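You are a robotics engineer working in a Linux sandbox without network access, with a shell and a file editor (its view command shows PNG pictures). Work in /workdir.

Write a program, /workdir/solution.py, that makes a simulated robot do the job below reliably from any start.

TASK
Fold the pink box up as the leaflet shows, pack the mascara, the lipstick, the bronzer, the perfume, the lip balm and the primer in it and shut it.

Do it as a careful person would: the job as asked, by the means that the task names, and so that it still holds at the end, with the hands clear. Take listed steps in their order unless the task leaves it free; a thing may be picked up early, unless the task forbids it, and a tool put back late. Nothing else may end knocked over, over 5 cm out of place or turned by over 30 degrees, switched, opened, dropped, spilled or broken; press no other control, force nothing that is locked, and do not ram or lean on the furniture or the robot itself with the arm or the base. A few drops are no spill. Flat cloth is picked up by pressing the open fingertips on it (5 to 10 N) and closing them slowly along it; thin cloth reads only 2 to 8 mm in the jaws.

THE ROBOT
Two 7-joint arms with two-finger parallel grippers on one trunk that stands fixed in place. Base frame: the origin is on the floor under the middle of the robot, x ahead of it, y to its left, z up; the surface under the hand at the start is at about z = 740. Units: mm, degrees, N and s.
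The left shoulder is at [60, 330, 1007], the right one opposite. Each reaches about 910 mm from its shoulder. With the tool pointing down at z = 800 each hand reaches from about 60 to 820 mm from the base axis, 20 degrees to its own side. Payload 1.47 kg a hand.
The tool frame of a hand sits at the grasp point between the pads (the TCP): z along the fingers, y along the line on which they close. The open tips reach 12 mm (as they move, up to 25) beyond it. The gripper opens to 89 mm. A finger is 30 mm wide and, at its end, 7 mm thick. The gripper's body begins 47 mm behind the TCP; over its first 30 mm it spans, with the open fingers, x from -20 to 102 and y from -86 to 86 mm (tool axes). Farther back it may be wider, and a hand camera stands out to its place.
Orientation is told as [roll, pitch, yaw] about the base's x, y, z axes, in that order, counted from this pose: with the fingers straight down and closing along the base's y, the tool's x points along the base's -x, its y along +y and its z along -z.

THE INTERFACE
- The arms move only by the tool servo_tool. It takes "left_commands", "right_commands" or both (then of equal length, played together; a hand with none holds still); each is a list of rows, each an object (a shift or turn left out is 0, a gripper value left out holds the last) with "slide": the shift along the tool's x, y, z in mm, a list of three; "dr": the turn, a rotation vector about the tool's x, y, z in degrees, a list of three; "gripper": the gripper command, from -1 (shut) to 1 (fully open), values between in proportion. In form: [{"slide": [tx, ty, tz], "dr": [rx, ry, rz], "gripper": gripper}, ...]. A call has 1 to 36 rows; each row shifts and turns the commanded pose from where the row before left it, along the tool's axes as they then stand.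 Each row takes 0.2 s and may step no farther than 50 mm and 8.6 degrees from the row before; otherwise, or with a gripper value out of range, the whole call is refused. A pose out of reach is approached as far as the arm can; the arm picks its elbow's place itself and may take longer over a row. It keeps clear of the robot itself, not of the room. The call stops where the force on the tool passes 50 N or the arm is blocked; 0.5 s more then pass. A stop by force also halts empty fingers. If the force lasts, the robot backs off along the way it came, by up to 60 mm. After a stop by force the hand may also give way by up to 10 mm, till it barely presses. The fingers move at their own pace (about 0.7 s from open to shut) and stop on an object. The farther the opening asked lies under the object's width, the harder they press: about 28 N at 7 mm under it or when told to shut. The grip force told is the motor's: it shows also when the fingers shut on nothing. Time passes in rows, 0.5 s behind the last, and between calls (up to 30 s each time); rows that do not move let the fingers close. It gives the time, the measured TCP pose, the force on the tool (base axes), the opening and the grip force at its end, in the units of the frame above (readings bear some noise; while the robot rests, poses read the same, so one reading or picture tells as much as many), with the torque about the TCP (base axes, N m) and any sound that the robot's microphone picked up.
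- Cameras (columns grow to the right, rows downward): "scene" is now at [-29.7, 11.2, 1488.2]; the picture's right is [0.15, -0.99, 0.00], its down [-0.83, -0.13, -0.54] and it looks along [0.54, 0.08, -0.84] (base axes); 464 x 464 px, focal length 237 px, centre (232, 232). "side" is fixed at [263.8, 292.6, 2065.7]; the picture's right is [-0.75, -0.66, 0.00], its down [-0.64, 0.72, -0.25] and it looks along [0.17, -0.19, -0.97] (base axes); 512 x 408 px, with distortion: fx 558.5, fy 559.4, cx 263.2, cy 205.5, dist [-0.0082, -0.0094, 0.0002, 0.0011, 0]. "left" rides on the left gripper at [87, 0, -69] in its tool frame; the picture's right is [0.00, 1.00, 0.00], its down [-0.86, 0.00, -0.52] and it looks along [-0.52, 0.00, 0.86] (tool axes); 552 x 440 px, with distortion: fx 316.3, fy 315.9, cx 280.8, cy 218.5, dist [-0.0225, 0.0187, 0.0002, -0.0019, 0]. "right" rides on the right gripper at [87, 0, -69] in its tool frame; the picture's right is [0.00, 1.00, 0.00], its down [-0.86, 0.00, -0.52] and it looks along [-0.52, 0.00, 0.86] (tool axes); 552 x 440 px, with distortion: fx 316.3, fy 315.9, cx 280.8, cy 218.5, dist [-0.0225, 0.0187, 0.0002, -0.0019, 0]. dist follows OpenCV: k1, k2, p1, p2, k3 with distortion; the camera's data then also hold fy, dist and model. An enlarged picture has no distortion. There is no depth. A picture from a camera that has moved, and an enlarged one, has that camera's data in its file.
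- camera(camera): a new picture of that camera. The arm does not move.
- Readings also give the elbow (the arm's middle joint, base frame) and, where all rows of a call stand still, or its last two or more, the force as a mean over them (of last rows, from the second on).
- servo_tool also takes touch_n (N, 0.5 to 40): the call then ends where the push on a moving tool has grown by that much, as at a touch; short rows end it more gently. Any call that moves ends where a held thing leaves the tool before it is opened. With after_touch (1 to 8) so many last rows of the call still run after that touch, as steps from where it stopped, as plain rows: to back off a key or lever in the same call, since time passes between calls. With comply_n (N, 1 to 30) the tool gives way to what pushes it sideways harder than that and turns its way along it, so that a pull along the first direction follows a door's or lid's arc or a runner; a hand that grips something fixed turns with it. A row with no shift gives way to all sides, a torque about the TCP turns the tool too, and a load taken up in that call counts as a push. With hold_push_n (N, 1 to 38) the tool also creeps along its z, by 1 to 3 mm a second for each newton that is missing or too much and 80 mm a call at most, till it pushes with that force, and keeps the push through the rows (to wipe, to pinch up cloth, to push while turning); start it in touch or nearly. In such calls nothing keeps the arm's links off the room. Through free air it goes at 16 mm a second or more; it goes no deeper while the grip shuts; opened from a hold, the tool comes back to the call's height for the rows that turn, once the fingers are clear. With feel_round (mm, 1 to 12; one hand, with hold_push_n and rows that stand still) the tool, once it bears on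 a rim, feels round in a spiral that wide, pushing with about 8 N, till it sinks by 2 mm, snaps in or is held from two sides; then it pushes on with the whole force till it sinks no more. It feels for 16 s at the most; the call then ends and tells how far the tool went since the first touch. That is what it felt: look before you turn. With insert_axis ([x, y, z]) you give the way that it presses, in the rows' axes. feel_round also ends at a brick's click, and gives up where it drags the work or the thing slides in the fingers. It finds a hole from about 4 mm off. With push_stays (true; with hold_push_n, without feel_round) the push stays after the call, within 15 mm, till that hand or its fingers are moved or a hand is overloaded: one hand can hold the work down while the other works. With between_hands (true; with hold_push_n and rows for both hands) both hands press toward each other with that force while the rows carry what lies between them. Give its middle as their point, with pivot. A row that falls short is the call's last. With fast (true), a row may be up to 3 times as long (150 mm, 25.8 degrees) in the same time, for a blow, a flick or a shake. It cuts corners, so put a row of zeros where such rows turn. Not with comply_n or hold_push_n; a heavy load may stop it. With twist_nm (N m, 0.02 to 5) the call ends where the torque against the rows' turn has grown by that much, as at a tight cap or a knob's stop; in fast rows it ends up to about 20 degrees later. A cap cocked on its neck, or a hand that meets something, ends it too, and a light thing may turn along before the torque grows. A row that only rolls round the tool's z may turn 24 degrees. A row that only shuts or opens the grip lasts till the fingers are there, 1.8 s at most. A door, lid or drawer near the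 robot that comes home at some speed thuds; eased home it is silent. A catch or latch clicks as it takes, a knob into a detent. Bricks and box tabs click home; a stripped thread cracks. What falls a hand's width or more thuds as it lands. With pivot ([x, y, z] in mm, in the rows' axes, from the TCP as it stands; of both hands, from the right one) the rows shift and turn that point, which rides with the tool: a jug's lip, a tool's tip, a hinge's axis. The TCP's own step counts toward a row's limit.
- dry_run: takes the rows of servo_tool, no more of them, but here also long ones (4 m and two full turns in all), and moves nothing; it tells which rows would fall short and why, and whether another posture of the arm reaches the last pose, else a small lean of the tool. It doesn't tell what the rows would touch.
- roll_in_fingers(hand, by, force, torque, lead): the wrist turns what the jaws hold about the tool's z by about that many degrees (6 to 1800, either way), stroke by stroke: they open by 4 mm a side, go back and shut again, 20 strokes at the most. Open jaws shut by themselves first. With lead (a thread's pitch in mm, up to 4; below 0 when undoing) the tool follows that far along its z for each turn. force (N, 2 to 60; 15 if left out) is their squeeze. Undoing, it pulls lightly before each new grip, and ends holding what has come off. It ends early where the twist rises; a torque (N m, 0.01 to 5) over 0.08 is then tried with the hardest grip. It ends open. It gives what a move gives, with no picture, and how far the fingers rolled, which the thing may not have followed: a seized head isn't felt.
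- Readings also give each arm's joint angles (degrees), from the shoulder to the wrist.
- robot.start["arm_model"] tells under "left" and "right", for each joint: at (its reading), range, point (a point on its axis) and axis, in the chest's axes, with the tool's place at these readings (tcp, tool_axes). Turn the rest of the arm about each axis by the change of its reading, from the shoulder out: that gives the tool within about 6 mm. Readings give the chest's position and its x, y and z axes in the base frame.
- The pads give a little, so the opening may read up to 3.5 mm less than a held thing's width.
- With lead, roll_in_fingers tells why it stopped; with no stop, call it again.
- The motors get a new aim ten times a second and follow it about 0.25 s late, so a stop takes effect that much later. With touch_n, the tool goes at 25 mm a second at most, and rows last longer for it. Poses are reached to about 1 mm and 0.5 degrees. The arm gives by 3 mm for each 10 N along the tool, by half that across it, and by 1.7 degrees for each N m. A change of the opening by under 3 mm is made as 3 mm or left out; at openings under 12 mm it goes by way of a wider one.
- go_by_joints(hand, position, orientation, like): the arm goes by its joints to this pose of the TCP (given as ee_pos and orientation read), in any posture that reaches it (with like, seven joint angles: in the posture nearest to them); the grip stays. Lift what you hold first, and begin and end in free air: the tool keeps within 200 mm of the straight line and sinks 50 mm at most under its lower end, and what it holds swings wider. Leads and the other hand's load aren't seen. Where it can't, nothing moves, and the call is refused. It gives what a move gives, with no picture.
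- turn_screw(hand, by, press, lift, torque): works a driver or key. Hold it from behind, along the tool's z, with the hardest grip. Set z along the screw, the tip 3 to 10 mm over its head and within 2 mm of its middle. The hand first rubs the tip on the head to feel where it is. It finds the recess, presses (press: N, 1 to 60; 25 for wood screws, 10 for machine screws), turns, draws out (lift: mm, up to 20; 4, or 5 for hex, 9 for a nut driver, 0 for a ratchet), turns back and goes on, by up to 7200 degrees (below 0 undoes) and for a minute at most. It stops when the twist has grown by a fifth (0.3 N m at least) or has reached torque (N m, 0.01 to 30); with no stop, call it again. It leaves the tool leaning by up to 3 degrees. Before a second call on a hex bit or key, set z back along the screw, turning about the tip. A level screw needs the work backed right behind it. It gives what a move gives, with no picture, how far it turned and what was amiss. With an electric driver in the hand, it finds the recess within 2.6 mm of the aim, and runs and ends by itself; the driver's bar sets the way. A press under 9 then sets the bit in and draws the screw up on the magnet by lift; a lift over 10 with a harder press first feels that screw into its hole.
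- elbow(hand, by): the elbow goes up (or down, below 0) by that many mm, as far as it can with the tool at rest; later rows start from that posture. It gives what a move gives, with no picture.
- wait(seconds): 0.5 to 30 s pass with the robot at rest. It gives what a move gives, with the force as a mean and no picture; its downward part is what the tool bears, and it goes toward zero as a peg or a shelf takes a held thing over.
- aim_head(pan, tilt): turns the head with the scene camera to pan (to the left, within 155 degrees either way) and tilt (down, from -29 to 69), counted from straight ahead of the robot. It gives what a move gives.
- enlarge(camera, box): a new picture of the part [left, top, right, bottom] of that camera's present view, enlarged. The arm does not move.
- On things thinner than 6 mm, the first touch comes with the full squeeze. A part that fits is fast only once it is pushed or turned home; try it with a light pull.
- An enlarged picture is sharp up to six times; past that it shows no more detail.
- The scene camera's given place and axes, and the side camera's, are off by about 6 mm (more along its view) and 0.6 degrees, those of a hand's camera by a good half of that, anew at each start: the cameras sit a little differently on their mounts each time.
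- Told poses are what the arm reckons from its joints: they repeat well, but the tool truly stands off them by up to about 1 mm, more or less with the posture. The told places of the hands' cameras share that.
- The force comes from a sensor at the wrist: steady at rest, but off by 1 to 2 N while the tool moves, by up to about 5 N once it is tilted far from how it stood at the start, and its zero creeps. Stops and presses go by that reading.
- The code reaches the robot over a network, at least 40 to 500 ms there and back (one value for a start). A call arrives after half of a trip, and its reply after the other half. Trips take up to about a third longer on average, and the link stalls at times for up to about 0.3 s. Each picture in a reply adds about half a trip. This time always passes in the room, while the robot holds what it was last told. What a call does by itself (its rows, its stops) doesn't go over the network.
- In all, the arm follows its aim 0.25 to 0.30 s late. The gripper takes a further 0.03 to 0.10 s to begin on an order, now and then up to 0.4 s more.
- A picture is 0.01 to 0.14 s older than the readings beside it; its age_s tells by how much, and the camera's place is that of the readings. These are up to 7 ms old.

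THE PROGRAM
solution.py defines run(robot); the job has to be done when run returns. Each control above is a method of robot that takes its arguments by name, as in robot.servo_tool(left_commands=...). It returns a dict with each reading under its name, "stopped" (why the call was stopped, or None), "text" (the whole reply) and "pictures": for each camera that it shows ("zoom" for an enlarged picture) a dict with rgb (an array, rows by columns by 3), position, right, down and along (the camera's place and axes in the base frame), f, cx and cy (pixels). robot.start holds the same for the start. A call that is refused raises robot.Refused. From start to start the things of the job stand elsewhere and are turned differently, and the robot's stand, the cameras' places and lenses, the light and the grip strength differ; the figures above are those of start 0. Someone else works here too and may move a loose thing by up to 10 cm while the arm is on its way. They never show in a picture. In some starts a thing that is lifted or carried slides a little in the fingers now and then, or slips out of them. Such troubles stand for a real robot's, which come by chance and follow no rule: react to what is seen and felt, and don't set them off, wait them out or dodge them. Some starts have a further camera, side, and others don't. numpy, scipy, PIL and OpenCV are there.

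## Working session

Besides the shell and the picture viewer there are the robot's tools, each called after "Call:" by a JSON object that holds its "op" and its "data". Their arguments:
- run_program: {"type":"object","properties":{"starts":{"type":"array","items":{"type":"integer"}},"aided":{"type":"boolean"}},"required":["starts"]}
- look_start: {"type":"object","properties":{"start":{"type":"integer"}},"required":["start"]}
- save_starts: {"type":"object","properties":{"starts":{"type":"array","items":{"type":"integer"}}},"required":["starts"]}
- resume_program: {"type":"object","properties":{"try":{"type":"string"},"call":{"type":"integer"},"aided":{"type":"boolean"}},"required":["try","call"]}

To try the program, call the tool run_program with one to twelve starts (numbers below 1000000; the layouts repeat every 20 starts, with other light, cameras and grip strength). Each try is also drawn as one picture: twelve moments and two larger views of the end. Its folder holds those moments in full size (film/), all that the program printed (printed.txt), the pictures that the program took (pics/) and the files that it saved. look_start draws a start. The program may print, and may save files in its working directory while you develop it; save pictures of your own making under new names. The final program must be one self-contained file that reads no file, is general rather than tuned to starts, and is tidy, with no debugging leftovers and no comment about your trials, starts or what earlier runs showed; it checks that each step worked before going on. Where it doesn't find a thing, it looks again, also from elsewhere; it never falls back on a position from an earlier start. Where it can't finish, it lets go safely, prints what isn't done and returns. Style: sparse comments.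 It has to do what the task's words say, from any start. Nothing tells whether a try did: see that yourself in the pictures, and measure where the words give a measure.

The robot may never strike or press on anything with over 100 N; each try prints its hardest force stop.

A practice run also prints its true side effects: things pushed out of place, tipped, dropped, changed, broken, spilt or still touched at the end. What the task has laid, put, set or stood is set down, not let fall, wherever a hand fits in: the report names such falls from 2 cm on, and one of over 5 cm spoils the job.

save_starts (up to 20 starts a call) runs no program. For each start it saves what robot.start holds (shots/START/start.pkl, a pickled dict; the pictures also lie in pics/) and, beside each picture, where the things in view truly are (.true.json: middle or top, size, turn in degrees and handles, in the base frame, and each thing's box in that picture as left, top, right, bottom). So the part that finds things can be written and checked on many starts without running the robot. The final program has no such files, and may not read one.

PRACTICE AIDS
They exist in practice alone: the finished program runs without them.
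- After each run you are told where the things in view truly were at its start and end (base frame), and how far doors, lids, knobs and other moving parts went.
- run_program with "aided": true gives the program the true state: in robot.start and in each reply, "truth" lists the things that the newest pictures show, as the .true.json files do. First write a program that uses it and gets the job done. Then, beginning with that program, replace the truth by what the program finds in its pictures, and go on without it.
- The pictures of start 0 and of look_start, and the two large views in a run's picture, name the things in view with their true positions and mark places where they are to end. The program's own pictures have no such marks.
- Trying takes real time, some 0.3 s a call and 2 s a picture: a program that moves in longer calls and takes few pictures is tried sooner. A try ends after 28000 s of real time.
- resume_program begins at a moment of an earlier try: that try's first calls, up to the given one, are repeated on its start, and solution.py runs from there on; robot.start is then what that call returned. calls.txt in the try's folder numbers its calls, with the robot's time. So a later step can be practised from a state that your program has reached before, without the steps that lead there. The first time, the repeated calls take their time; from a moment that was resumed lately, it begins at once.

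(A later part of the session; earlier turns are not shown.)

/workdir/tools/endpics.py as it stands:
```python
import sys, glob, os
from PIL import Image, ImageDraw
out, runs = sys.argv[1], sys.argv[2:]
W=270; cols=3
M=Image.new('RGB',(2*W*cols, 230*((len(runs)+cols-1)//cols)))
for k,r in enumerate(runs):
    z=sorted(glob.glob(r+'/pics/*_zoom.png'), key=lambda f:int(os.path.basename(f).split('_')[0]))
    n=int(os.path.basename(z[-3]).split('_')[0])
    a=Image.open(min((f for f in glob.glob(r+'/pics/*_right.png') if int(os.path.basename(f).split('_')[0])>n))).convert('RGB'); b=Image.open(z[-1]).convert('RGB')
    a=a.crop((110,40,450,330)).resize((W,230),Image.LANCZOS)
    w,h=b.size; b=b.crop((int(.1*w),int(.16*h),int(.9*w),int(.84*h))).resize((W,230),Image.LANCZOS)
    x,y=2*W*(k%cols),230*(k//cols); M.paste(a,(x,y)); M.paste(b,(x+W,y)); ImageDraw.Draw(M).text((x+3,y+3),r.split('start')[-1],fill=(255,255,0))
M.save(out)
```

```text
truly, at the start (base frame, mm): pink box middle [528.0, 175.0, 741.0], turned -104.0 degrees; mascara middle [557.0, -89.0, 757.0], turned -109.0 degrees; pink box inside top [529.0, 174.0, 743.0], turned -104.0 degrees; lipstick middle [633.0, -103.0, 758.0], turned -109.0 degrees; bronzer middle [481.0, -35.0, 757.0], turned -109.0 degrees; perfume middle [602.0, -192.0, 761.0], turned -109.0 degrees; lip balm middle [506.0, -171.0, 758.0], turned -109.0 degrees; primer middle [447.0, -125.0, 760.0], turned -109.0 degrees; pink box right front ear middle [406.0, 77.0, 741.0], turned to -0.0 degrees (shut 90.0, open 0.0); pink box right side middle [499.0, 55.0, 741.0], turned to 0.0 degrees (shut 90.0, open 0.0); pink box front wall middle [437.0, 197.0, 741.0], turned to -0.0 degrees (shut 90.0, open 0.0); pink box wall top middle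 [413.0, 202.0, 741.0], turned to -0.0 degrees (shut 90.0, open 0.0); pink box inner wall middle [389.0, 208.0, 741.0], turned to 0.0 degrees (shut 90.0, open 0.0); pink box right back ear middle [589.0, 33.0, 741.0], turned to 0.0 degrees (shut 90.0, open 0.0); small work board middle [536.0, -114.0, 744.0], turned -109.0 degrees; pink box back wall middle [619.0, 153.0, 741.0], turned to -0.0 degrees (shut 90.0, open 0.0)
truly, at the end (base frame, mm): pink box middle [423.0, 227.0, 741.0], turned -91.0 degrees; mascara middle [463.0, 265.0, 752.0], turned -92.0 degrees; lipstick middle [458.0, 174.0, 753.0], turned -91.0 degrees; perfume middle [407.0, 244.0, 756.0], turned -1.0 degrees; lip balm middle [406.0, 201.0, 753.0], turned -71.0 degrees; primer middle [404.0, 162.0, 755.0], turned -70.0 degrees; pink box right lid wing middle [426.0, 130.0, 768.0], turned to 90.2 degrees (shut 90.0, open 0.0); pink box right side middle [421.0, 126.0, 763.0], turned to 90.2 degrees (shut 90.0, open 0.0); pink box left lid wing middle [430.0, 324.0, 768.0], turned to 89.0 degrees (shut 90.0, open 0.0); pink box left side middle [426.0, 329.0, 763.0], turned to 89.3 degrees (shut 90.0, open 0.0); pink box right back ear middle [490.0, 149.0, 763.0], turned to 89.3 degrees (shut 90.0, open 0.0); pink box left back ear middle [494.0, 303.0, 763.0], turned to 89.3 degrees (shut 90.0, open 0.0); pink box left front ear middle [357.0, 303.0, 763.0], turned to 89.5 degrees (shut 90.0, open 0.0); pink box lid middle [431.0, 227.0, 785.0], turned to 92.9 degrees (shut 90.0, open 0.0); small work board middle [536.0, -114.0, 744.0], turned -109.0 degrees; pink box wall top middle [355.0, 229.0, 784.0], turned to 91.6 degrees (shut 90.0, open 0.0)
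truly, parts that move: pink box right front ear turns from 90 (shut) to 0 (open) degrees: -0 at the start, -13.2 to 172 on the way, 89.5 at the end; pink box right side turns from 90 (shut) to 0 (open) degrees: 0 at the start, 0 to 141.4 on the way, 90.2 at the end; pink box front wall turns from 90 (shut) to 0 (open) degrees: -0 at the start, -0 to 90.7 on the way, 89.3 at the end; pink box wall top turns from 90 (shut) to 0 (open) degrees: -0 at the start, -3.9 to 91.7 on the way, 91.6 at the end; pink box inner wall turns from 90 (shut) to 0 (open) degrees: 0 at the start, -5 to 110.8 on the way, 87.5 at the end; pink box right back ear turns from 90 (shut) to 0 (open) degrees: 0 at the start, -13.2 to 172 on the way, 89.3 at the end; pink box back wall turns from 90 (shut) to 0 (open) degrees: -0 at the start, -0.1 to 90.6 on the way, 87 at the end; pink box left back ear turns from 90 (shut) to 0 (open) degrees: 0 at the start, -12 to 172 on the way, 89.3 at the end
The box is folded, packed and shut.

start 7413: the program ran to its end; ended at 822 s after 444 calls; force stops 0; side effects: none; picture: runs/093_start7413/film.png
truly, at the start (base frame, mm): pink box middle [443.0, 120.0, 741.0], turned -92.0 degrees; mascara middle [431.0, -206.0, 757.0], turned 152.0 degrees; pink box inside top [444.0, 120.0, 743.0], turned -92.0 degrees; lipstick middle [406.0, -279.0, 758.0], turned 152.0 degrees; bronzer middle [497.0, -139.0, 757.0], turned 152.0 degrees; perfume middle [323.0, -234.0, 761.0], turned 152.0 degrees; lip balm middle [359.0, -142.0, 758.0], turned 152.0 degrees; primer middle [413.0, -92.0, 760.0], turned 152.0 degrees; small work board middle [411.0, -181.0, 744.0], turned 152.0 degrees; pink box back wall middle [536.0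, 116.0, 741.0], turned to -0.0 degrees (shut 90.0, open 0.0); pink box right side middle [437.0, -3.0, 741.0], turned to 0.0 degrees (shut 90.0, open 0.0); pink box front wall middle [349.0, 124.0, 741.0], turned to -0.0 degrees (shut 90.0, open 0.0); pink box right back ear middle [530.0, -6.0, 741.0], turned to 0.0 degrees (shut 90.0, open 0.0); pink box wall top middle [325.0, 125.0, 741.0], turned to -0.0 degrees (shut 90.0, open 0.0); pink box right front ear middle [342.0, 1.0, 741.0], turned to -0.0 degrees (shut 90.0, open 0.0); pink box left side middle [448.0, 243.0, 741.0], turned to 0.0 degrees (shut 90.0, open 0.0)
truly, at the end (base frame, mm): pink box middle [395.0, 220.0, 741.0], turned -89.0 degrees; mascara middle [434.0, 260.0, 752.0], turned -90.0 degrees; pink box inside top [397.0, 220.0, 743.0], turned -89.0 degrees; lipstick middle [436.0, 170.0, 753.0], turned -90.0 degrees; bronzer middle [379.0, 284.0, 752.0], turned -169.0 degrees; perfume middle [376.0, 235.0, 756.0], turned -179.0 degrees; lip balm middle [376.0, 193.0, 753.0], turned -168.0 degrees; primer middle [379.0, 152.0, 755.0], turned -167.0 degrees; pink box right lid wing middle [401.0, 123.0, 768.0], turned to 89.7 degrees (shut 90.0, open 0.0); pink box left lid wing middle [398.0, 317.0, 768.0], turned to 89.6 degrees (shut 90.0, open 0.0); pink box right side middle [397.0, 118.0, 763.0], turned to 90.0 degrees (shut 90.0, open 0.0); pink box left side middle [394.0, 321.0, 763.0], turned to 89.1 degrees (shut 90.0, open 0.0); pink box right back ear middle [465.0, 143.0, 763.0], turned to 89.3 degrees (shut 90.0, open 0.0); pink box left back ear middle [463.0, 298.0, 763.0], turned to 89.3 degrees (shut 90.0, open 0.0); pink box right front ear middle [328.0, 144.0, 763.0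], turned to 89.5 degrees (shut 90.0, open 0.0); pink box left front ear middle [326.0, 293.0, 763.0], turned to 89.5 degrees (shut 90.0, open 0.0)
truly, parts that move: pink box back wall turns from 90 (shut) to 0 (open) degrees: -0 at the start, -0.1 to 90.6 on the way, 87 at the end; pink box right side turns from 90 (shut) to 0 (open) degrees: 0 at the start, 0 to 140.5 on the way, 90 at the end; pink box front wall turns from 90 (shut) to 0 (open) degrees: -0 at the start, -0 to 90.6 on the way, 89.3 at the end; pink box right back ear turns from 90 (shut) to 0 (open) degrees: 0 at the start, -11.5 to 172 on the way, 89.3 at the end; pink box wall top turns from 90 (shut) to 0 (open) degrees: -0 at the start, -0 to 89.6 on the way, 89.5 at the end; pink box right front ear turns from 90 (shut) to 0 (open) degrees: -0 at the start, -11.5 to 172 on the way, 89.5 at the end; pink box left side turns from 90 (shut) to 0 (open) degrees: 0 at the start, 0 to 140.4 on the way, 89.1 at the end; pink box lid turns from 90 (shut) to 0 (open) degrees: 0 at the start, 0 to 92.8 on the way, 92.8 at the end
The box is folded, packed and shut.

start 7515: the program ran to its end; ended at 831 s after 436 calls; force stops 0; side effects: none; picture: runs/093_start7515/film.png
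truly, at the start (base frame, mm): pink box middle [480.0, 175.0, 741.0], turned -87.0 degrees; mascara middle [510.0, -114.0, 757.0], turned -175.0 degrees; pink box inside top [481.0, 175.0, 743.0], turned -87.0 degrees; lipstick middle [529.0, -189.0, 758.0], turned -175.0 degrees; bronzer middle [528.0, -22.0, 757.0], turned -175.0 degrees; perfume middle [435.0, -197.0, 761.0], turned -175.0 degrees; lip balm middle [414.0, -101.0, 758.0], turned -175.0 degrees; primer middle [432.0, -29.0, 760.0], turned -175.0 degrees; pink box front wall middle [386.0, 171.0, 741.0], turned to -0.0 degrees (shut 90.0, open 0.0); pink box wall top middle [362.0, 170.0, 741.0], turned to -0.0 degrees (shut 90.0, open 0.0); small work board middle [479.0, -105.0, 744.0], turned -175.0 degrees; pink box inner wall middle [337.0, 168.0, 741.0], turned to -0.0 degrees (shut 90.0, open 0.0); pink box right side middle [485.0, 52.0, 741.0], turned to 0.0 degrees (shut 90.0, open 0.0); pink box right front ear middle [390.0, 48.0, 741.0], turned to -0.0 degrees (shut 90.0, open 0.0); pink box back wall middle [573.0, 179.0, 741.0], turned to -0.0 degrees (shut 90.0, open 0.0); pink box left side middle [474.0, 298.0, 741.0], turned to 0.0 degrees (shut 90.0, open 0.0)
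truly, at the end (base frame, mm): pink box middle [395.0, 219.0, 741.0], turned -90.0 degrees; mascara middle [433.0, 258.0, 752.0], turned -90.0 degrees; pink box inside top [396.0, 219.0, 743.0], turned -90.0 degrees; lipstick middle [432.0, 169.0, 753.0], turned -90.0 degrees; bronzer middle [377.0, 283.0, 752.0], turned -135.0 degrees; perfume middle [379.0, 236.0, 756.0], turned 180.0 degrees; lip balm middle [376.0, 194.0, 753.0], turned -135.0 degrees; primer middle [379.0, 154.0, 755.0], turned -135.0 degrees; pink box right lid wing middle [399.0, 122.0, 769.0], turned to 90.1 degrees (shut 90.0, open 0.0); pink box left lid wing middle [399.0, 316.0, 769.0], turned to 89.5 degrees (shut 90.0, open 0.0); pink box right side middle [395.0, 118.0, 763.0], turned to 90.0 degrees (shut 90.0, open 0.0); pink box left side middle [394.0, 321.0, 763.0], turned to 89.6 degrees (shut 90.0, open 0.0); pink box right back ear middle [463.0, 142.0, 763.0], turned to 89.3 degrees (shut 90.0, open 0.0); pink box left back ear middle [463.0, 297.0, 763.0], turned to 89.3 degrees (shut 90.0, open 0.0); pink box right front ear middle [326.0, 145.0, 763.0], turned to 89.5 degrees (shut 90.0, open 0.0); pink box left front ear middle [326.0, 293.0, 763.0], turned to 89.5 degrees (shut 90.0, open 0.0)
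truly, parts that move: pink box front wall turns from 90 (shut) to 0 (open) degrees: -0 at the start, -0 to 90.7 on the way, 89.3 at the end; pink box wall top turns from 90 (shut) to 0 (open) degrees: -0 at the start, -4.4 to 98.3 on the way, 93.7 at the end; pink box inner wall turns from 90 (shut) to 0 (open) degrees: -0 at the start, -5.7 to 108.8 on the way, 85.3 at the end; pink box right side turns from 90 (shut) to 0 (open) degrees: 0 at the start, 0 to 141 on the way, 90 at the end; pink box right front ear turns from 90 (shut) to 0 (open) degrees: -0 at the start, -12.6 to 172 on the way, 89.5 at the end; pink box back wall turns from 90 (shut) to 0 (open) degrees: -0 at the start, -0.1 to 90.6 on the way, 87 at the end; pink box left side turns from 90 (shut) to 0 (open) degrees: 0 at the start, 0 to 140.2 on the way, 89.6 at the end; pink box lid turns from 90 (shut) to 0 (open) degrees: -0 at the start, -0 to 92.6 on the way, 92.6 at the end
The box is folded, packed and shut.

start 7616: the program ran to its end; ended at 762 s after 445 calls; force stops 0; side effects: none; picture: runs/093_start7616/film.png
truly, at the start (base frame, mm): pink box middle [431.0, 193.0, 741.0], turned -101.0 degrees; mascara middle [529.0, -129.0, 757.0], turned 172.0 degrees; pink box inside top [432.0, 193.0, 743.0], turned -101.0 degrees; lipstick middle [530.0, -206.0, 758.0], turned 172.0 degrees; bronzer middle [568.0, -44.0, 757.0], turned 172.0 degrees; perfume middle [437.0, -192.0, 761.0], turned 172.0 degrees; lip balm middle [439.0, -94.0, 758.0], turned 172.0 degrees; primer middle [473.0, -28.0, 760.0], turned 172.0 degrees; pink box right side middle [407.0, 72.0, 741.0], turned to 0.0 degrees (shut 90.0, open 0.0); pink box right back ear middle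 [498.0, 55.0, 741.0], turned to 0.0 degrees (shut 90.0, open 0.0); pink box back wall middle [522.0, 175.0, 741.0], turned to -0.0 degrees (shut 90.0, open 0.0); pink box right front ear middle [314.0, 91.0, 741.0], turned to -0.0 degrees (shut 90.0, open 0.0); small work board middle [501.0, -113.0, 744.0], turned 172.0 degrees; pink box right lid wing middle [590.0, 47.0, 741.0], turned to 0.0 degrees (shut 90.0, open 0.0); pink box front wall middle [339.0, 211.0, 741.0], turned to -0.0 degrees (shut 90.0, open 0.0); pink box lid middle [609.0, 158.0, 741.0], turned to -0.0 degrees (shut 90.0, open 0.0)
truly, at the end (base frame, mm): pink box middle [397.0, 221.0, 741.0], turned -90.0 degrees; mascara middle [433.0, 257.0, 752.0], turned -89.0 degrees; pink box inside top [399.0, 221.0, 743.0], turned -90.0 degrees; lipstick middle [436.0, 167.0, 753.0], turned -90.0 degrees; bronzer middle [377.0, 285.0, 752.0], turned -148.0 degrees; perfume middle [380.0, 237.0, 756.0], turned -180.0 degrees; lip balm middle [379.0, 194.0, 753.0], turned -148.0 degrees; primer middle [379.0, 154.0, 755.0], turned -148.0 degrees; pink box right lid wing middle [402.0, 123.0, 768.0], turned to 89.0 degrees (shut 90.0, open 0.0); pink box left lid wing middle [401.0, 318.0, 768.0], turned to 88.7 degrees (shut 90.0, open 0.0); pink box right side middle [397.0, 119.0, 763.0], turned to 90.3 degrees (shut 90.0, open 0.0); pink box left side middle [396.0, 322.0, 763.0], turned to 89.1 degrees (shut 90.0, open 0.0); pink box right back ear middle [466.0, 144.0, 763.0], turned to 89.4 degrees (shut 90.0, open 0.0); pink box left back ear middle [465.0, 298.0, 763.0], turned to 89.3 degrees (shut 90.0, open 0.0); pink box right front ear middle [329.0, 146.0, 763.0], turned to 89.5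 degrees (shut 90.0, open 0.0); pink box left front ear middle [328.0, 295.0, 763.0], turned to 89.5 degrees (shut 90.0, open 0.0)
truly, parts that move: pink box right side turns from 90 (shut) to 0 (open) degrees: 0 at the start, 0 to 141 on the way, 90.3 at the end; pink box right back ear turns from 90 (shut) to 0 (open) degrees: 0 at the start, -12.6 to 172 on the way, 89.4 at the end; pink box back wall turns from 90 (shut) to 0 (open) degrees: -0 at the start, -0.1 to 90.6 on the way, 87 at the end; pink box right front ear turns from 90 (shut) to 0 (open) degrees: -0 at the start, -12.6 to 172 on the way, 89.5 at the end; pink box right lid wing turns from 90 (shut) to 0 (open) degrees: 0 at the start, 0 to 172 on the way, 89 at the end; pink box front wall turns from 90 (shut) to 0 (open) degrees: -0 at the start, -0 to 90.6 on the way, 89.3 at the end; pink box lid turns from 90 (shut) to 0 (open) degrees: -0 at the start, -0 to 93.1 on the way, 93.1 at the end; pink box left back ear turns from 90 (shut) to 0 (open) degrees: 0 at the start, -10.8 to 172 on the way, 89.3 at the end
The box is folded, packed and shut.

start 7718: the program ran to its end; ended at 902 s after 430 calls; force stops 0; side effects: none; picture: runs/093_start7718/film.png
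truly, at the start (base frame, mm): pink box middle [549.0, 173.0, 741.0], turned -109.0 degrees; mascara middle [568.0, -104.0, 757.0], turned -108.0 degrees; pink box inside top [550.0, 172.0, 743.0], turned -109.0 degrees; lipstick middle [644.0, -116.0, 758.0], turned -108.0 degrees; bronzer middle [490.0, -52.0, 757.0], turned -108.0 degrees; perfume middle [615.0, -205.0, 761.0], turned -108.0 degrees; lip balm middle [518.0, -187.0, 758.0], turned -108.0 degrees; primer middle [459.0, -143.0, 760.0], turned -108.0 degrees; pink box wall top middle [437.0, 211.0, 741.0], turned to -0.0 degrees (shut 90.0, open 0.0); pink box front wall middle [461.0, 203.0, 741.0], turned to -0.0 degrees (shut 90.0, open 0.0); pink box inner wall middle [414.0, 219.0, 741.0], turned to 0.0 degrees (shut 90.0, open 0.0); pink box right front ear middle [419.0, 87.0, 741.0], turned to -0.0 degrees (shut 90.0, open 0.0); pink box right side middle [509.0, 56.0, 741.0], turned to 0.0 degrees (shut 90.0, open 0.0); pink box left front ear middle [499.0, 320.0, 741.0], turned to -0.0 degrees (shut 90.0, open 0.0); small work board middle [547.0, -129.0, 744.0], turned -108.0 degrees; pink box left side middle [589.0, 289.0, 741.0], turned to 0.0 degrees (shut 90.0, open 0.0)
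truly, at the end (base frame, mm): pink box middle [448.0, 218.0, 741.0], turned -90.0 degrees; mascara middle [486.0, 257.0, 752.0], turned -90.0 degrees; pink box inside top [450.0, 218.0, 743.0], turned -90.0 degrees; lipstick middle [485.0, 167.0, 753.0], turned -90.0 degrees; bronzer middle [430.0, 282.0, 752.0], turned -67.0 degrees; perfume middle [431.0, 234.0, 756.0], turned 0.0 degrees; lip balm middle [432.0, 194.0, 753.0], turned -66.0 degrees; primer middle [431.0, 154.0, 755.0], turned -67.0 degrees; pink box right lid wing middle [453.0, 122.0, 768.0], turned to 90.9 degrees (shut 90.0, open 0.0); pink box right side middle [448.0, 117.0, 763.0], turned to 89.1 degrees (shut 90.0, open 0.0); pink box left lid wing middle [452.0, 316.0, 768.0], turned to 89.7 degrees (shut 90.0, open 0.0); pink box left side middle [448.0, 320.0, 763.0], turned to 89.1 degrees (shut 90.0, open 0.0); pink box right back ear middle [517.0, 141.0, 763.0], turned to 89.3 degrees (shut 90.0, open 0.0); pink box left back ear middle [516.0, 296.0, 763.0], turned to 89.3 degrees (shut 90.0, open 0.0); pink box right front ear middle [380.0, 144.0, 763.0], turned to 89.5 degrees (shut 90.0, open 0.0); pink box left front ear middle [379.0, 293.0, 763.0], turned to 89.5 degrees (shut 90.0, open 0.0)
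truly, parts that move: pink box wall top turns from 90 (shut) to 0 (open) degrees: -0 at the start, -4.1 to 89.7 on the way, 89.7 at the end; pink box front wall turns from 90 (shut) to 0 (open) degrees: -0 at the start, -0 to 90.7 on the way, 89.3 at the end; pink box inner wall turns from 90 (shut) to 0 (open) degrees: 0 at the start, -5.2 to 110.6 on the way, 89.4 at the end; pink box right front ear turns from 90 (shut) to 0 (open) degrees: -0 at the start, -11.9 to 172 on the way, 89.5 at the end; pink box right side turns from 90 (shut) to 0 (open) degrees: 0 at the start, 0 to 140.8 on the way, 89.1 at the end; pink box left front ear turns from 90 (shut) to 0 (open) degrees: -0 at the start, -13.8 to 172 on the way, 89.5 at the end; pink box left side turns from 90 (shut) to 0 (open) degrees: 0 at the start, 0 to 141.7 on the way, 89.1 at the end; pink box back wall turns from 90 (shut) to 0 (open) degrees: -0 at the start, -0.1 to 90.6 on the way, 87 at the end
The box is folded, packed and shut.

start 7802: the program ran to its end; ended at 837 s after 496 calls; force stops 1, the hardest at 50 N; side effects: none; picture: runs/093_start7802/film.png
truly, at the start (base frame, mm): pink box middle [483.0, 103.0, 741.0], turned -93.0 degrees; mascara middle [555.0, -119.0, 757.0], turned -87.0 degrees; pink box inside top [484.0, 103.0, 743.0], turned -93.0 degrees; lipstick middle [630.0, -104.0, 758.0], turned -87.0 degrees; bronzer middle [464.0, -98.0, 757.0], turned -87.0 degrees; perfume middle [635.0, -198.0, 761.0], turned -87.0 degrees; lip balm middle [537.0, -214.0, 758.0], turned -87.0 degrees; primer middle [466.0, -194.0, 760.0], turned -87.0 degrees; pink box front wall middle [390.0, 108.0, 741.0], turned to -0.0 degrees (shut 90.0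, open 0.0); pink box wall top middle [365.0, 109.0, 741.0], turned to -0.0 degrees (shut 90.0, open 0.0); pink box inner wall middle [340.0, 111.0, 741.0], turned to -0.0 degrees (shut 90.0, open 0.0); small work board middle [544.0, -150.0, 744.0], turned -87.0 degrees; pink box right front ear middle [381.0, -15.0, 741.0], turned to -0.0 degrees (shut 90.0, open 0.0); pink box left front ear middle [394.0, 231.0, 741.0], turned to -0.0 degrees (shut 90.0, open 0.0); pink box right side middle [476.0, -20.0, 741.0], turned to 0.0 degrees (shut 90.0, open 0.0); pink box left side middle [489.0, 226.0, 741.0], turned to 0.0 degrees (shut 90.0, open 0.0)
truly, at the end (base frame, mm): pink box middle [395.0, 220.0, 741.0], turned -90.0 degrees; mascara middle [431.0, 260.0, 752.0], turned -90.0 degrees; pink box inside top [397.0, 220.0, 743.0], turned -90.0 degrees; lipstick middle [432.0, 168.0, 753.0], turned -90.0 degrees; bronzer middle [377.0, 284.0, 752.0], turned -47.0 degrees; perfume middle [380.0, 238.0, 756.0], turned -1.0 degrees; lip balm middle [376.0, 194.0, 753.0], turned -38.0 degrees; primer middle [379.0, 154.0, 755.0], turned -48.0 degrees; pink box left lid wing middle [400.0, 317.0, 769.0], turned to 88.7 degrees (shut 90.0, open 0.0); pink box right lid wing middle [399.0, 123.0, 769.0], turned to 89.3 degrees (shut 90.0, open 0.0); pink box left side middle [396.0, 322.0, 763.0], turned to 89.1 degrees (shut 90.0, open 0.0); pink box right side middle [395.0, 118.0, 763.0], turned to 90.2 degrees (shut 90.0, open 0.0); pink box left back ear middle [464.0, 297.0, 763.0], turned to 89.3 degrees (shut 90.0, open 0.0); pink box right back ear middle [463.0, 142.0, 763.0], turned to 89.3 degrees (shut 90.0, open 0.0); pink box left front ear middle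 [327.0, 295.0, 763.0], turned to 89.5 degrees (shut 90.0, open 0.0); pink box lid middle [403.0, 220.0, 785.0], turned to 92.7 degrees (shut 90.0, open 0.0)
truly, parts that move: pink box front wall turns from 90 (shut) to 0 (open) degrees: -0 at the start, -0 to 90.7 on the way, 89.3 at the end; pink box wall top turns from 90 (shut) to 0 (open) degrees: -0 at the start, -3 to 89.7 on the way, 89.6 at the end; pink box inner wall turns from 90 (shut) to 0 (open) degrees: -0 at the start, -4 to 110.9 on the way, 89.4 at the end; pink box right front ear turns from 90 (shut) to 0 (open) degrees: -0 at the start, -12.9 to 172 on the way, 89.5 at the end; pink box left front ear turns from 90 (shut) to 0 (open) degrees: -0 at the start, -10 to 172 on the way, 89.5 at the end; pink box right side turns from 90 (shut) to 0 (open) degrees: 0 at the start, 0 to 141.2 on the way, 90.2 at the end; pink box left side turns from 90 (shut) to 0 (open) degrees: 0 at the start, 0 to 139.9 on the way, 89.1 at the end; pink box back wall turns from 90 (shut) to 0 (open) degrees: -0 at the start, -0.1 to 90.6 on the way, 87 at the end
The box is folded, packed and shut.

start 7909: the program ran to its end; ended at 768 s after 425 calls; force stops 0; side effects: none; picture: runs/093_start7909/film.png
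truly, at the start (base frame, mm): pink box middle [542.0, 124.0, 741.0], turned -102.0 degrees; mascara middle [477.0, -180.0, 757.0], turned 93.0 degrees; pink box inside top [544.0, 124.0, 743.0], turned -102.0 degrees; lipstick middle [401.0, -195.0, 758.0], turned 93.0 degrees; bronzer middle [568.0, -201.0, 757.0], turned 93.0 degrees; perfume middle [397.0, -102.0, 761.0], turned 93.0 degrees; lip balm middle [494.0, -85.0, 758.0], turned 93.0 degrees; primer middle [565.0, -105.0, 760.0], turned 93.0 degrees; pink box front wall middle [451.0, 144.0, 741.0], turned to -0.0 degrees (shut 90.0, open 0.0); pink box wall top middle [426.0, 149.0, 741.0], turned to -0.0 degrees (shut 90.0, open 0.0); pink box inner wall middle [403.0, 154.0, 741.0], turned to 0.0 degrees (shut 90.0, open 0.0); pink box right front ear middle [423.0, 24.0, 741.0], turned to -0.0 degrees (shut 90.0, open 0.0); pink box right side middle [516.0, 4.0, 741.0], turned to 0.0 degrees (shut 90.0, open 0.0); pink box left front ear middle [475.0, 265.0, 741.0], turned to -0.0 degrees (shut 90.0, open 0.0); pink box left side middle [568.0, 245.0, 741.0], turned to 0.0 degrees (shut 90.0, open 0.0); pink box back wall middle [633.0, 105.0, 741.0], turned to -0.0 degrees (shut 90.0, open 0.0)
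truly, at the end (base frame, mm): pink box middle [439.0, 220.0, 741.0], turned -90.0 degrees; mascara middle [477.0, 260.0, 752.0], turned 89.0 degrees; pink box inside top [441.0, 220.0, 743.0], turned -90.0 degrees; lipstick middle [473.0, 167.0, 753.0], turned 90.0 degrees; bronzer middle [422.0, 278.0, 752.0], turned 133.0 degrees; perfume middle [419.0, 231.0, 756.0], turned 180.0 degrees; lip balm middle [421.0, 190.0, 753.0], turned 153.0 degrees; primer middle [421.0, 151.0, 755.0], turned 133.0 degrees; pink box right lid wing middle [443.0, 123.0, 768.0], turned to 89.9 degrees (shut 90.0, open 0.0); pink box left lid wing middle [443.0, 317.0, 768.0], turned to 89.7 degrees (shut 90.0, open 0.0); pink box right side middle [439.0, 119.0, 763.0], turned to 90.0 degrees (shut 90.0, open 0.0); pink box left side middle [439.0, 322.0, 763.0], turned to 89.1 degrees (shut 90.0, open 0.0); pink box right back ear middle [507.0, 143.0, 763.0], turned to 89.3 degrees (shut 90.0, open 0.0); pink box left back ear middle [508.0, 297.0, 763.0], turned to 89.3 degrees (shut 90.0, open 0.0); pink box right front ear middle [371.0, 146.0, 763.0], turned to 89.5 degrees (shut 90.0, open 0.0); pink box left front ear middle [371.0, 295.0, 763.0], turned to 89.5 degrees (shut 90.0, open 0.0)
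truly, parts that move: pink box front wall turns from 90 (shut) to 0 (open) degrees: -0 at the start, -0 to 90.7 on the way, 89.3 at the end; pink box wall top turns from 90 (shut) to 0 (open) degrees: -0 at the start, -4.1 to 90.2 on the way, 90.1 at the end; pink box inner wall turns from 90 (shut) to 0 (open) degrees: 0 at the start, -5.3 to 110.8 on the way, 89 at the end; pink box right front ear turns from 90 (shut) to 0 (open) degrees: -0 at the start, -13.8 to 172 on the way, 89.5 at the end; pink box right side turns from 90 (shut) to 0 (open) degrees: 0 at the start, 0 to 141.6 on the way, 90 at the end; pink box left front ear turns from 90 (shut) to 0 (open) degrees: -0 at the start, -10.5 to 172 on the way, 89.5 at the end; pink box left side turns from 90 (shut) to 0 (open) degrees: 0 at the start, 0 to 140 on the way, 89.1 at the end; pink box back wall turns from 90 (shut) to 0 (open) degrees: -0 at the start, -0.1 to 90.6 on the way, 87 at the end
The box is folded, packed and shut.

start 8012: the program ran to its end; ended at 795 s after 448 calls; force stops 0; side effects: none; picture: runs/093_start8012/film.png
truly, at the start (base frame, mm): pink box middle [556.0, 193.0, 741.0], turned -89.0 degrees; mascara middle [578.0, -122.0, 757.0], turned -149.0 degrees; pink box inside top [558.0, 193.0, 743.0], turned -89.0 degrees; lipstick middle [627.0, -181.0, 758.0], turned -149.0 degrees; bronzer middle [555.0, -31.0, 757.0], turned -149.0 degrees; perfume middle [546.0, -229.0, 761.0], turned -149.0 degrees; lip balm middle [486.0, -151.0, 758.0], turned -149.0 degrees; primer middle [471.0, -78.0, 760.0], turned -149.0 degrees; pink box inner wall middle [414.0, 191.0, 741.0], turned to 0.0 degrees (shut 90.0, open 0.0); pink box wall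 top middle [438.0, 192.0, 741.0], turned to -0.0 degrees (shut 90.0, open 0.0); pink box front wall middle [463.0, 192.0, 741.0], turned to -0.0 degrees (shut 90.0, open 0.0); small work board middle [546.0, -127.0, 744.0], turned -149.0 degrees; pink box right front ear middle [463.0, 69.0, 741.0], turned to -0.0 degrees (shut 90.0, open 0.0); pink box left front ear middle [459.0, 315.0, 741.0], turned to -0.0 degrees (shut 90.0, open 0.0); pink box right side middle [558.0, 70.0, 741.0], turned to 0.0 degrees (shut 90.0, open 0.0); pink box left side middle [555.0, 316.0, 741.0], turned to 0.0 degrees (shut 90.0, open 0.0)
truly, at the end (base frame, mm): pink box middle [450.0, 213.0, 741.0], turned -87.0 degrees; mascara middle [485.0, 254.0, 752.0], turned -87.0 degrees; pink box inside top [452.0, 213.0, 743.0], turned -87.0 degrees; lipstick middle [490.0, 165.0, 753.0], turned -87.0 degrees; bronzer middle [428.0, 277.0, 752.0], turned -107.0 degrees; perfume middle [432.0, 229.0, 756.0], turned 3.0 degrees; lip balm middle [435.0, 188.0, 753.0], turned -107.0 degrees; primer middle [437.0, 148.0, 755.0], turned -107.0 degrees; pink box right lid wing middle [459.0, 117.0, 768.0], turned to 89.8 degrees (shut 90.0, open 0.0); pink box right side middle [455.0, 112.0, 763.0], turned to 89.1 degrees (shut 90.0, open 0.0); pink box left lid wing middle [450.0, 311.0, 768.0], turned to 89.3 degrees (shut 90.0, open 0.0); pink box left side middle [445.0, 315.0, 763.0], turned to 89.1 degrees (shut 90.0, open 0.0); pink box right back ear middle [522.0, 139.0, 763.0], turned to 89.3 degrees (shut 90.0, open 0.0); pink box left back ear middle [515.0, 294.0, 763.0], turned to 89.3 degrees (shut 90.0, open 0.0); pink box right front ear middle [385.0, 135.0, 763.0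], turned to 89.5 degrees (shut 90.0, open 0.0); pink box left front ear middle [378.0, 285.0, 763.0], turned to 89.5 degrees (shut 90.0, open 0.0)
truly, parts that move: pink box inner wall turns from 90 (shut) to 0 (open) degrees: 0 at the start, -2.9 to 110.2 on the way, 89 at the end; pink box wall top turns from 90 (shut) to 0 (open) degrees: -0 at the start, -3.5 to 90.1 on the way, 90 at the end; pink box front wall turns from 90 (shut) to 0 (open) degrees: -0 at the start, -0 to 90.7 on the way, 89.3 at the end; pink box right front ear turns from 90 (shut) to 0 (open) degrees: -0 at the start, -13.2 to 172 on the way, 89.5 at the end; pink box left front ear turns from 90 (shut) to 0 (open) degrees: -0 at the start, -10.6 to 172 on the way, 89.5 at the end; pink box right side turns from 90 (shut) to 0 (open) degrees: 0 at the start, 0 to 141.3 on the way, 89.1 at the end; pink box left side turns from 90 (shut) to 0 (open) degrees: 0 at the start, 0 to 140.1 on the way, 89.1 at the end; pink box back wall turns from 90 (shut) to 0 (open) degrees: -0 at the start, -0.1 to 90.6 on the way, 87 at the end
The box is folded, packed and shut.

start 8119: the program ran to its end; ended at 775 s after 444 calls; force stops 0; side effects: none; picture: runs/093_start8119/film.png
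truly, at the start (base frame, mm): pink box middle [455.0, 162.0, 741.0], turned -58.0 degrees; mascara middle [472.0, -128.0, 757.0], turned 9.0 degrees; pink box inside top [456.0, 163.0, 743.0], turned -58.0 degrees; lipstick middle [447.0, -55.0, 758.0], turned 9.0 degrees; bronzer middle [460.0, -221.0, 757.0], turned 9.0 degrees; perfume middle [540.0, -40.0, 761.0], turned 9.0 degrees; lip balm middle [568.0, -134.0, 758.0], turned 9.0 degrees; primer middle [555.0, -207.0, 760.0], turned 9.0 degrees; pink box front wall middle [376.0, 113.0, 741.0], turned to -0.0 degrees (shut 90.0, open 0.0); pink box wall top middle [354.0, 100.0, 741.0], turned to -0.0 degrees (shut 90.0, open 0.0); pink box back wall middle [534.0, 211.0, 741.0], turned to -0.0 degrees (shut 90.0, open 0.0); pink box left side middle [390.0, 267.0, 741.0], turned to 0.0 degrees (shut 90.0, open 0.0); pink box inner wall middle [334.0, 88.0, 741.0], turned to 0.0 degrees (shut 90.0, open 0.0); pink box right side middle [520.0, 58.0, 741.0], turned to 0.0 degrees (shut 90.0, open 0.0); pink box left front ear middle [309.0, 217.0, 741.0], turned to -0.0 degrees (shut 90.0, open 0.0); pink box right front ear middle [438.0, 8.0, 741.0], turned to -0.0 degrees (shut 90.0, open 0.0)
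truly, at the end (base frame, mm): pink box middle [396.0, 219.0, 741.0], turned -90.0 degrees; mascara middle [432.0, 258.0, 752.0], turned 91.0 degrees; pink box inside top [398.0, 219.0, 743.0], turned -90.0 degrees; lipstick middle [434.0, 168.0, 753.0], turned 90.0 degrees; bronzer middle [375.0, 284.0, 752.0], turned 49.0 degrees; perfume middle [379.0, 236.0, 756.0], turned 0.0 degrees; lip balm middle [377.0, 193.0, 753.0], turned 49.0 degrees; primer middle [378.0, 152.0, 755.0], turned 49.0 degrees; pink box right lid wing middle [401.0, 122.0, 767.0], turned to 89.4 degrees (shut 90.0, open 0.0); pink box right side middle [396.0, 117.0, 763.0], turned to 90.3 degrees (shut 90.0, open 0.0); pink box left lid wing middle [400.0, 316.0, 767.0], turned to 89.6 degrees (shut 90.0, open 0.0); pink box left side middle [395.0, 321.0, 763.0], turned to 89.2 degrees (shut 90.0, open 0.0); pink box right back ear middle [465.0, 142.0, 763.0], turned to 89.4 degrees (shut 90.0, open 0.0); pink box left front ear middle [327.0, 293.0, 763.0], turned to 89.5 degrees (shut 90.0, open 0.0); pink box right front ear middle [328.0, 144.0, 763.0], turned to 89.5 degrees (shut 90.0, open 0.0); pink box lid middle [403.0, 219.0, 784.0], turned to 93.6 degrees (shut 90.0, open 0.0)
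truly, parts that move: pink box front wall turns from 90 (shut) to 0 (open) degrees: -0 at the start, -0 to 90.7 on the way, 89.3 at the end; pink box wall top turns from 90 (shut) to 0 (open) degrees: -0 at the start, -0 to 91.2 on the way, 91.1 at the end; pink box back wall turns from 90 (shut) to 0 (open) degrees: -0 at the start, -0.1 to 90.6 on the way, 87.1 at the end; pink box left side turns from 90 (shut) to 0 (open) degrees: 0 at the start, 0 to 139.7 on the way, 89.2 at the end; pink box inner wall turns from 90 (shut) to 0 (open) degrees: 0 at the start, -1.5 to 110.9 on the way, 87.9 at the end; pink box right side turns from 90 (shut) to 0 (open) degrees: 0 at the start, 0 to 140.3 on the way, 90.3 at the end; pink box left front ear turns from 90 (shut) to 0 (open) degrees: -0 at the start, -9.6 to 172 on the way, 89.5 at the end; pink box right front ear turns from 90 (shut) to 0 (open) degrees: -0 at the start, -11 to 172 on the way, 89.5 at the end
The box is folded, packed and shut.
```

```bash
cd /workdir; cmp solution.py final_v4.py && echo same; ls -d runs/093_start*; python3 tools/endpics.py pics/end093.png runs/093_start*; for d in runs/093_start*; do echo $d joints=$(grep -c go_by_joints $d/calls.txt) calls=$(wc -l < $d/calls.txt) "$(cat $d/printed.txt)"; done; head -5 runs/093_start7802/calls.txt | cut -c1-250; grep -n -i "stop\|force" runs/093_start7802/calls.txt | cut -c1-200 | head -20
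```

```text
same
runs/093_start7005
runs/093_start7106
runs/093_start7208
runs/093_start7311
runs/093_start7413
runs/093_start7515
runs/093_start7616
runs/093_start7718
runs/093_start7802
runs/093_start7909
runs/093_start8012
runs/093_start8119
runs/093_start7005 joints=10 calls=446 The box is folded, packed and shut.
runs/093_start7106 joints=12 calls=445 The box is folded, packed and shut.
runs/093_start7208 joints=10 calls=447 The box is folded, packed and shut.
runs/093_start7311 joints=14 calls=467 The box is folded, packed and shut.
runs/093_start7413 joints=10 calls=444 The box is folded, packed and shut.
runs/093_start7515 joints=10 calls=436 The box is folded, packed and shut.
runs/093_start7616 joints=10 calls=445 The box is folded, packed and shut.
runs/093_start7718 joints=12 calls=430 The box is folded, packed and shut.
runs/093_start7802 joints=12 calls=496 The box is folded, packed and shut.
runs/093_start7909 joints=10 calls=425 The box is folded, packed and shut.
runs/093_start8012 joints=15 calls=448 The box is folded, packed and shut.
runs/093_start8119 joints=10 calls=444 The box is folded, packed and shut.
1 4.9 s go_by_joints
2 8.9 s go_by_joints
3 9.0 s enlarge
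4 9.1 s camera
5 9.2 s camera
```

View /workdir/pics/end093.png

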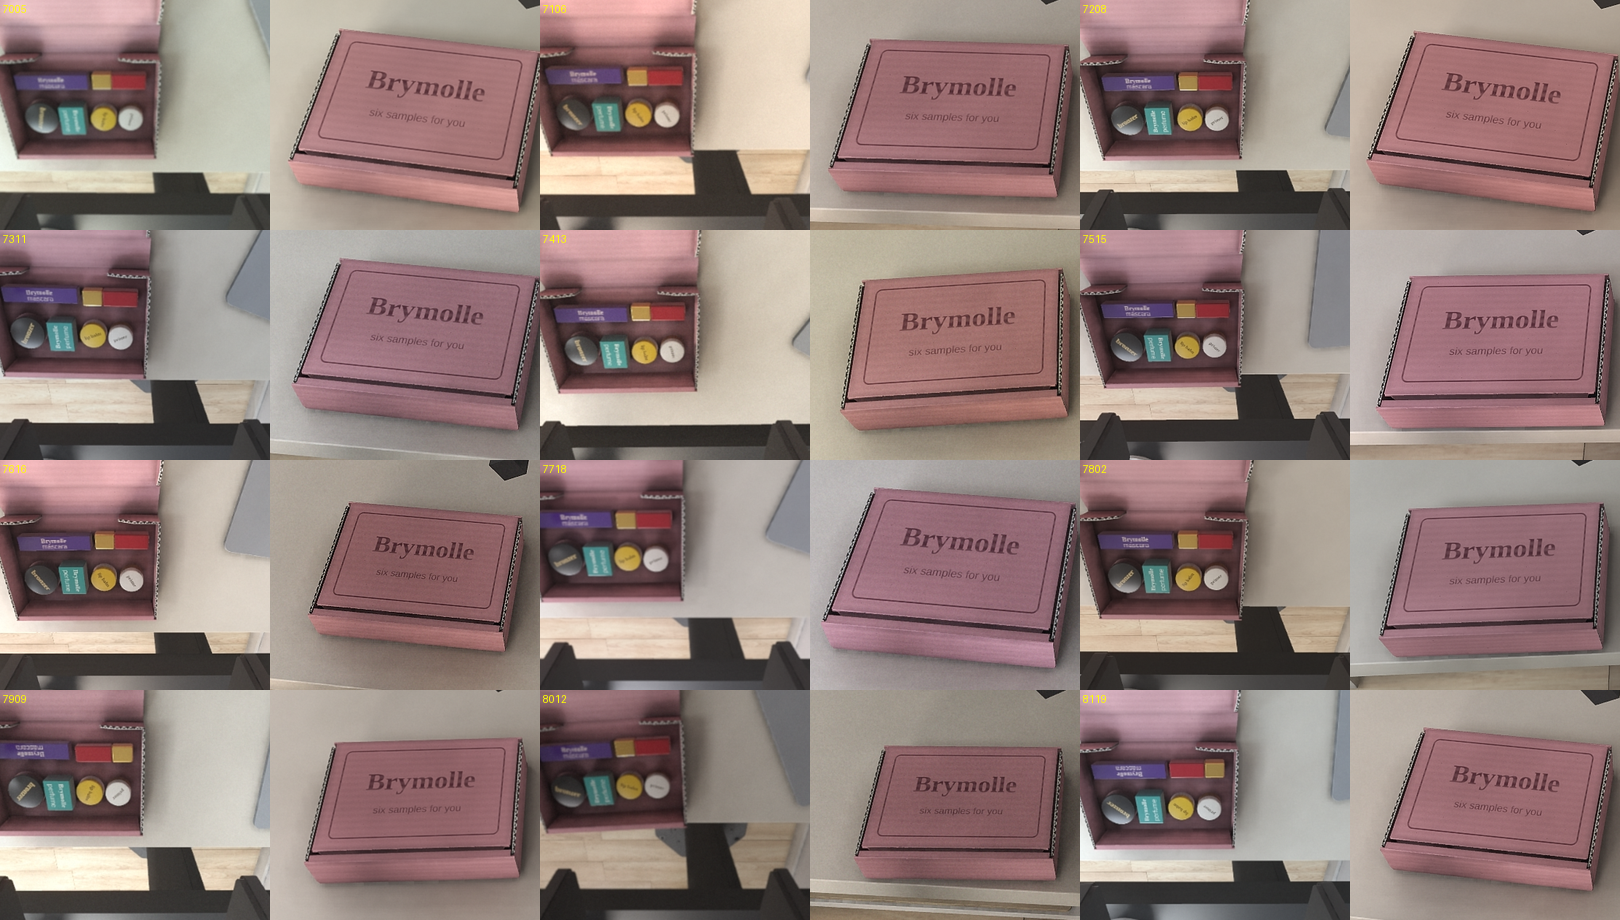

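```bash
cd /workdir && cat tools/callpics.py | head -30; cat tools/retrypics.py | head -40; for s in 7106 7311 7718 7802 8012 7005; do echo == $s; awk '{printf "%s", ($4=="go_by_joints")?" J"$1:($4=="camera"?"c":($4=="enlarge"?"Z":"."))} END{print ""}' runs/093_start$s/calls.txt; done; ls runs/093_start7802/pics | wc -l; ls runs/093_start7802/pics | tail -12; head -c 600 runs/093_start7802/pics/$(ls runs/093_start7802/pics | grep json | tail -1)
```

```text
import sys, glob, os
from PIL import Image, ImageDraw
out=sys.argv[1]; ims=[]
for a in sys.argv[2:]:
    r,ns=a.split(':')
    calls=[l.split()[3] for l in open(r+'/calls.txt') if l[0].isdigit()]
    pics=sorted(glob.glob(r+'/pics/*.png'), key=lambda f:int(os.path.basename(f).split('_')[0]))
    shots=[i+1 for i,c in enumerate(calls) if c in('camera','enlarge')]
    P=dict(zip(shots,pics[len(pics)-len(shots):]))
    for n in ns.split(','):
        i=Image.open(P[int(n)]).convert('RGB'); i.thumbnail((400,400)); ImageDraw.Draw(i).text((3,3),r.split('start')[-1]+':'+n,fill=(255,0,0)); ims.append(i)
M=Image.new('RGB',(1600,400*((len(ims)+3)//4)))
for k,i in enumerate(ims): M.paste(i,(400*(k%4),400*(k//4)))
M.save(out)
import sys, glob, os, re
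from PIL import Image, ImageDraw
rows=[]
for r in sys.argv[2:]:
    calls=[l.split()[3] for l in open(r+'/calls.txt') if l[0].isdigit()]
    pics=sorted(glob.glob(r+'/pics/*.png'), key=lambda f:int(os.path.basename(f).split('_')[0]))
    shots=[i+1 for i,c in enumerate(calls) if c in('camera','enlarge')]
    pics=pics[len(pics)-len(shots):]; P=dict(zip(shots,pics))
    J=[i+1 for i,c in enumerate(calls) if c=='go_by_joints']
    for k in range(4,len(J)-1):
        if J[k+1]-J[k]<=5:
            before=min(s for s in shots if s>J[k-1]); over=min(s for s in shots if s>J[k]); mid=[s for s in shots if before<s<J[k]]
            first=min(s for s in shots if s>J[2])
            rows.append((r.split('start')[-1]+' calls between: %d'%(mid[0]-before),[P[first],P[before],P[over]]))
M=Image.new('RGB',(3*400,319*max(1,len(rows))))
for y,(t,fs) in enumerate(rows):
    for x,f in enumerate(fs): M.paste(Image.open(f).convert('RGB').resize((400,319)),(400*x,319*y))
    ImageDraw.Draw(M).text((3,319*y+3),t,fill=(255,0,0)); print(t,fs)
M.save(sys.argv[1])
== 7106
 J1 J2Zcc.........Zcc.....Zcc............Zcc........Zcc..........Zcc.......Zcc....Zcc....Zcc........Zcc....Zcc....Zcc...........Zcc......................Zcc................Zcc......Zcc.......Zcc.....Zcc............Zcc........Zcc............Zcc.......Zcc..........Zcc........Zcc............Zcc. J290.c. J294.c....Zcc....c.. J311.c....Zcc....c.. J328.c....Zcc....c.. J345.c.......Zcc. J359.c. J363.c....Zcc....c.. J380.c....Zcc....c.. J397..c....Zcc....c.. J415.Zcc...Zcc.................Zcc
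== 7311
 J1 J2Zcc...........Zcc......Zcc............Zcc.......Zcc..........Zcc.........Zcc....Zcc....Zcc.......Zcc....Zcc....Zcc...........Zcc.....................Zcc................Zcc......Zcc.......Zcc......Zcc............Zcc.........Zcc.............Zcc.........Zcc.............Zcc.........Zcc............Zcc. J301.c. J305.c....Zcc....c.. J322..c....Zcc....c.. J340..c.........Zcc. J357.c. J361.c. J365.c. J369.c....Zcc....c.. J386.c....Zcc....c.. J403.c....Zcc....c.. J420.c....Zcc....c.. J437.Zcc..Zcc..................Zcc
== 7718
 J1 J2Zcc..........Zcc.....Zcc.............Zcc........Zcc.........Zcc.......Zcc....Zcc....Zcc........Zcc....Zcc....Zcc............Zcc.....................Zcc...............Zcc......Zcc............Zcc........Zcc............Zcc.........Zcc..........Zcc..........Zcc............Zcc. J276.c. J280.c....Zcc....c.. J297..c....Zcc....c.. J315.c....Zcc....c.. J332.c.......Zcc. J346.c. J350.c....Zcc....c.. J367.c....Zcc....c.. J384.c....Zcc....c.. J401.Zcc..Zcc.................Zcc
== 7802
 J1 J2Zcc...........Zcc.......Zcc...............Zcc........Zcc............Zcc........Zcc...........Zcc..........Zcc....Zcc....Zcc.......Zcc....Zcc....Zcc............Zcc.....................Zcc.............Zcc......Zcc.......Zcc......Zcc......................Zcc.......Zcc............Zcc.........Zcc............Zcc..........Zcc............Zcc. J339.c. J343.c....Zcc....c.. J360..c....Zcc....c.. J378.c....Zcc....c.. J395.c.........Zcc. J411.c. J415.c....Zcc....c.. J432.c....Zcc....c.. J449.c....Zcc....c.. J466.Zcc..Zcc..................Zcc
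== 8012
 J1 J2Zcc...........Zcc.....Zcc............Zcc........Zcc..........Zcc........Zcc....Zcc....Zcc........Zcc....Zcc....Zcc.............Zcc......................Zcc................Zcc......Zcc............Zcc.......Zcc............Zcc.........Zcc..........Zcc.........Zcc............Zcc. J279.c. J283.c.........Zcc. J299.c. J303.c. J307.c....Zcc....c.. J324..c....Zcc....c.. J342.c....Zcc....c.. J359.c....Zcc....c.. J376.c....Zcc....c.. J393.c. J397.c. J401.c....Zcc....c.. J418.Zcc..Zcc..................Zcc
== 7005
 J1 J2Zcc.............Zcc......Zcc............Zcc.......Zcc...........Zcc.......Zcc....Zcc....Zcc.......Zcc....Zcc....Zcc.......................Zcc.....................Zcc...............Zcc......Zcc.......Zcc......Zcc...........Zcc.......Zcc............Zcc.........Zcc............Zcc..........Zcc............Zcc. J309.c. J313.c....Zcc....c.. J330.c....Zcc....c.. J347..c....Zcc....c.. J365.c....Zcc....c.. J382.c....Zcc....c.. J399..c....Zcc....c.. J417.Zcc..Zcc.................Zcc
260
525_zoom.json
525_zoom.png
526_left.json
526_left.png
527_right.json
527_right.png
547_zoom.json
547_zoom.png
548_left.json
548_left.png
549_right.json
549_right.png
{"position": [396.0, 100.8, 963.4], "right": [1.0, -0.0031, 0.0042], "down": [-0.0048, -0.8563, 0.5165], "along": [0.002, -0.5165, -0.8563], "f": 316.3, "cx": 280.8, "cy": 218.5, "fy": 315.9, "dist": [-0.0225, 0.0187, 0.0002, -0.0019, 0], "model": "radial", "age_s": 0.045}
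```

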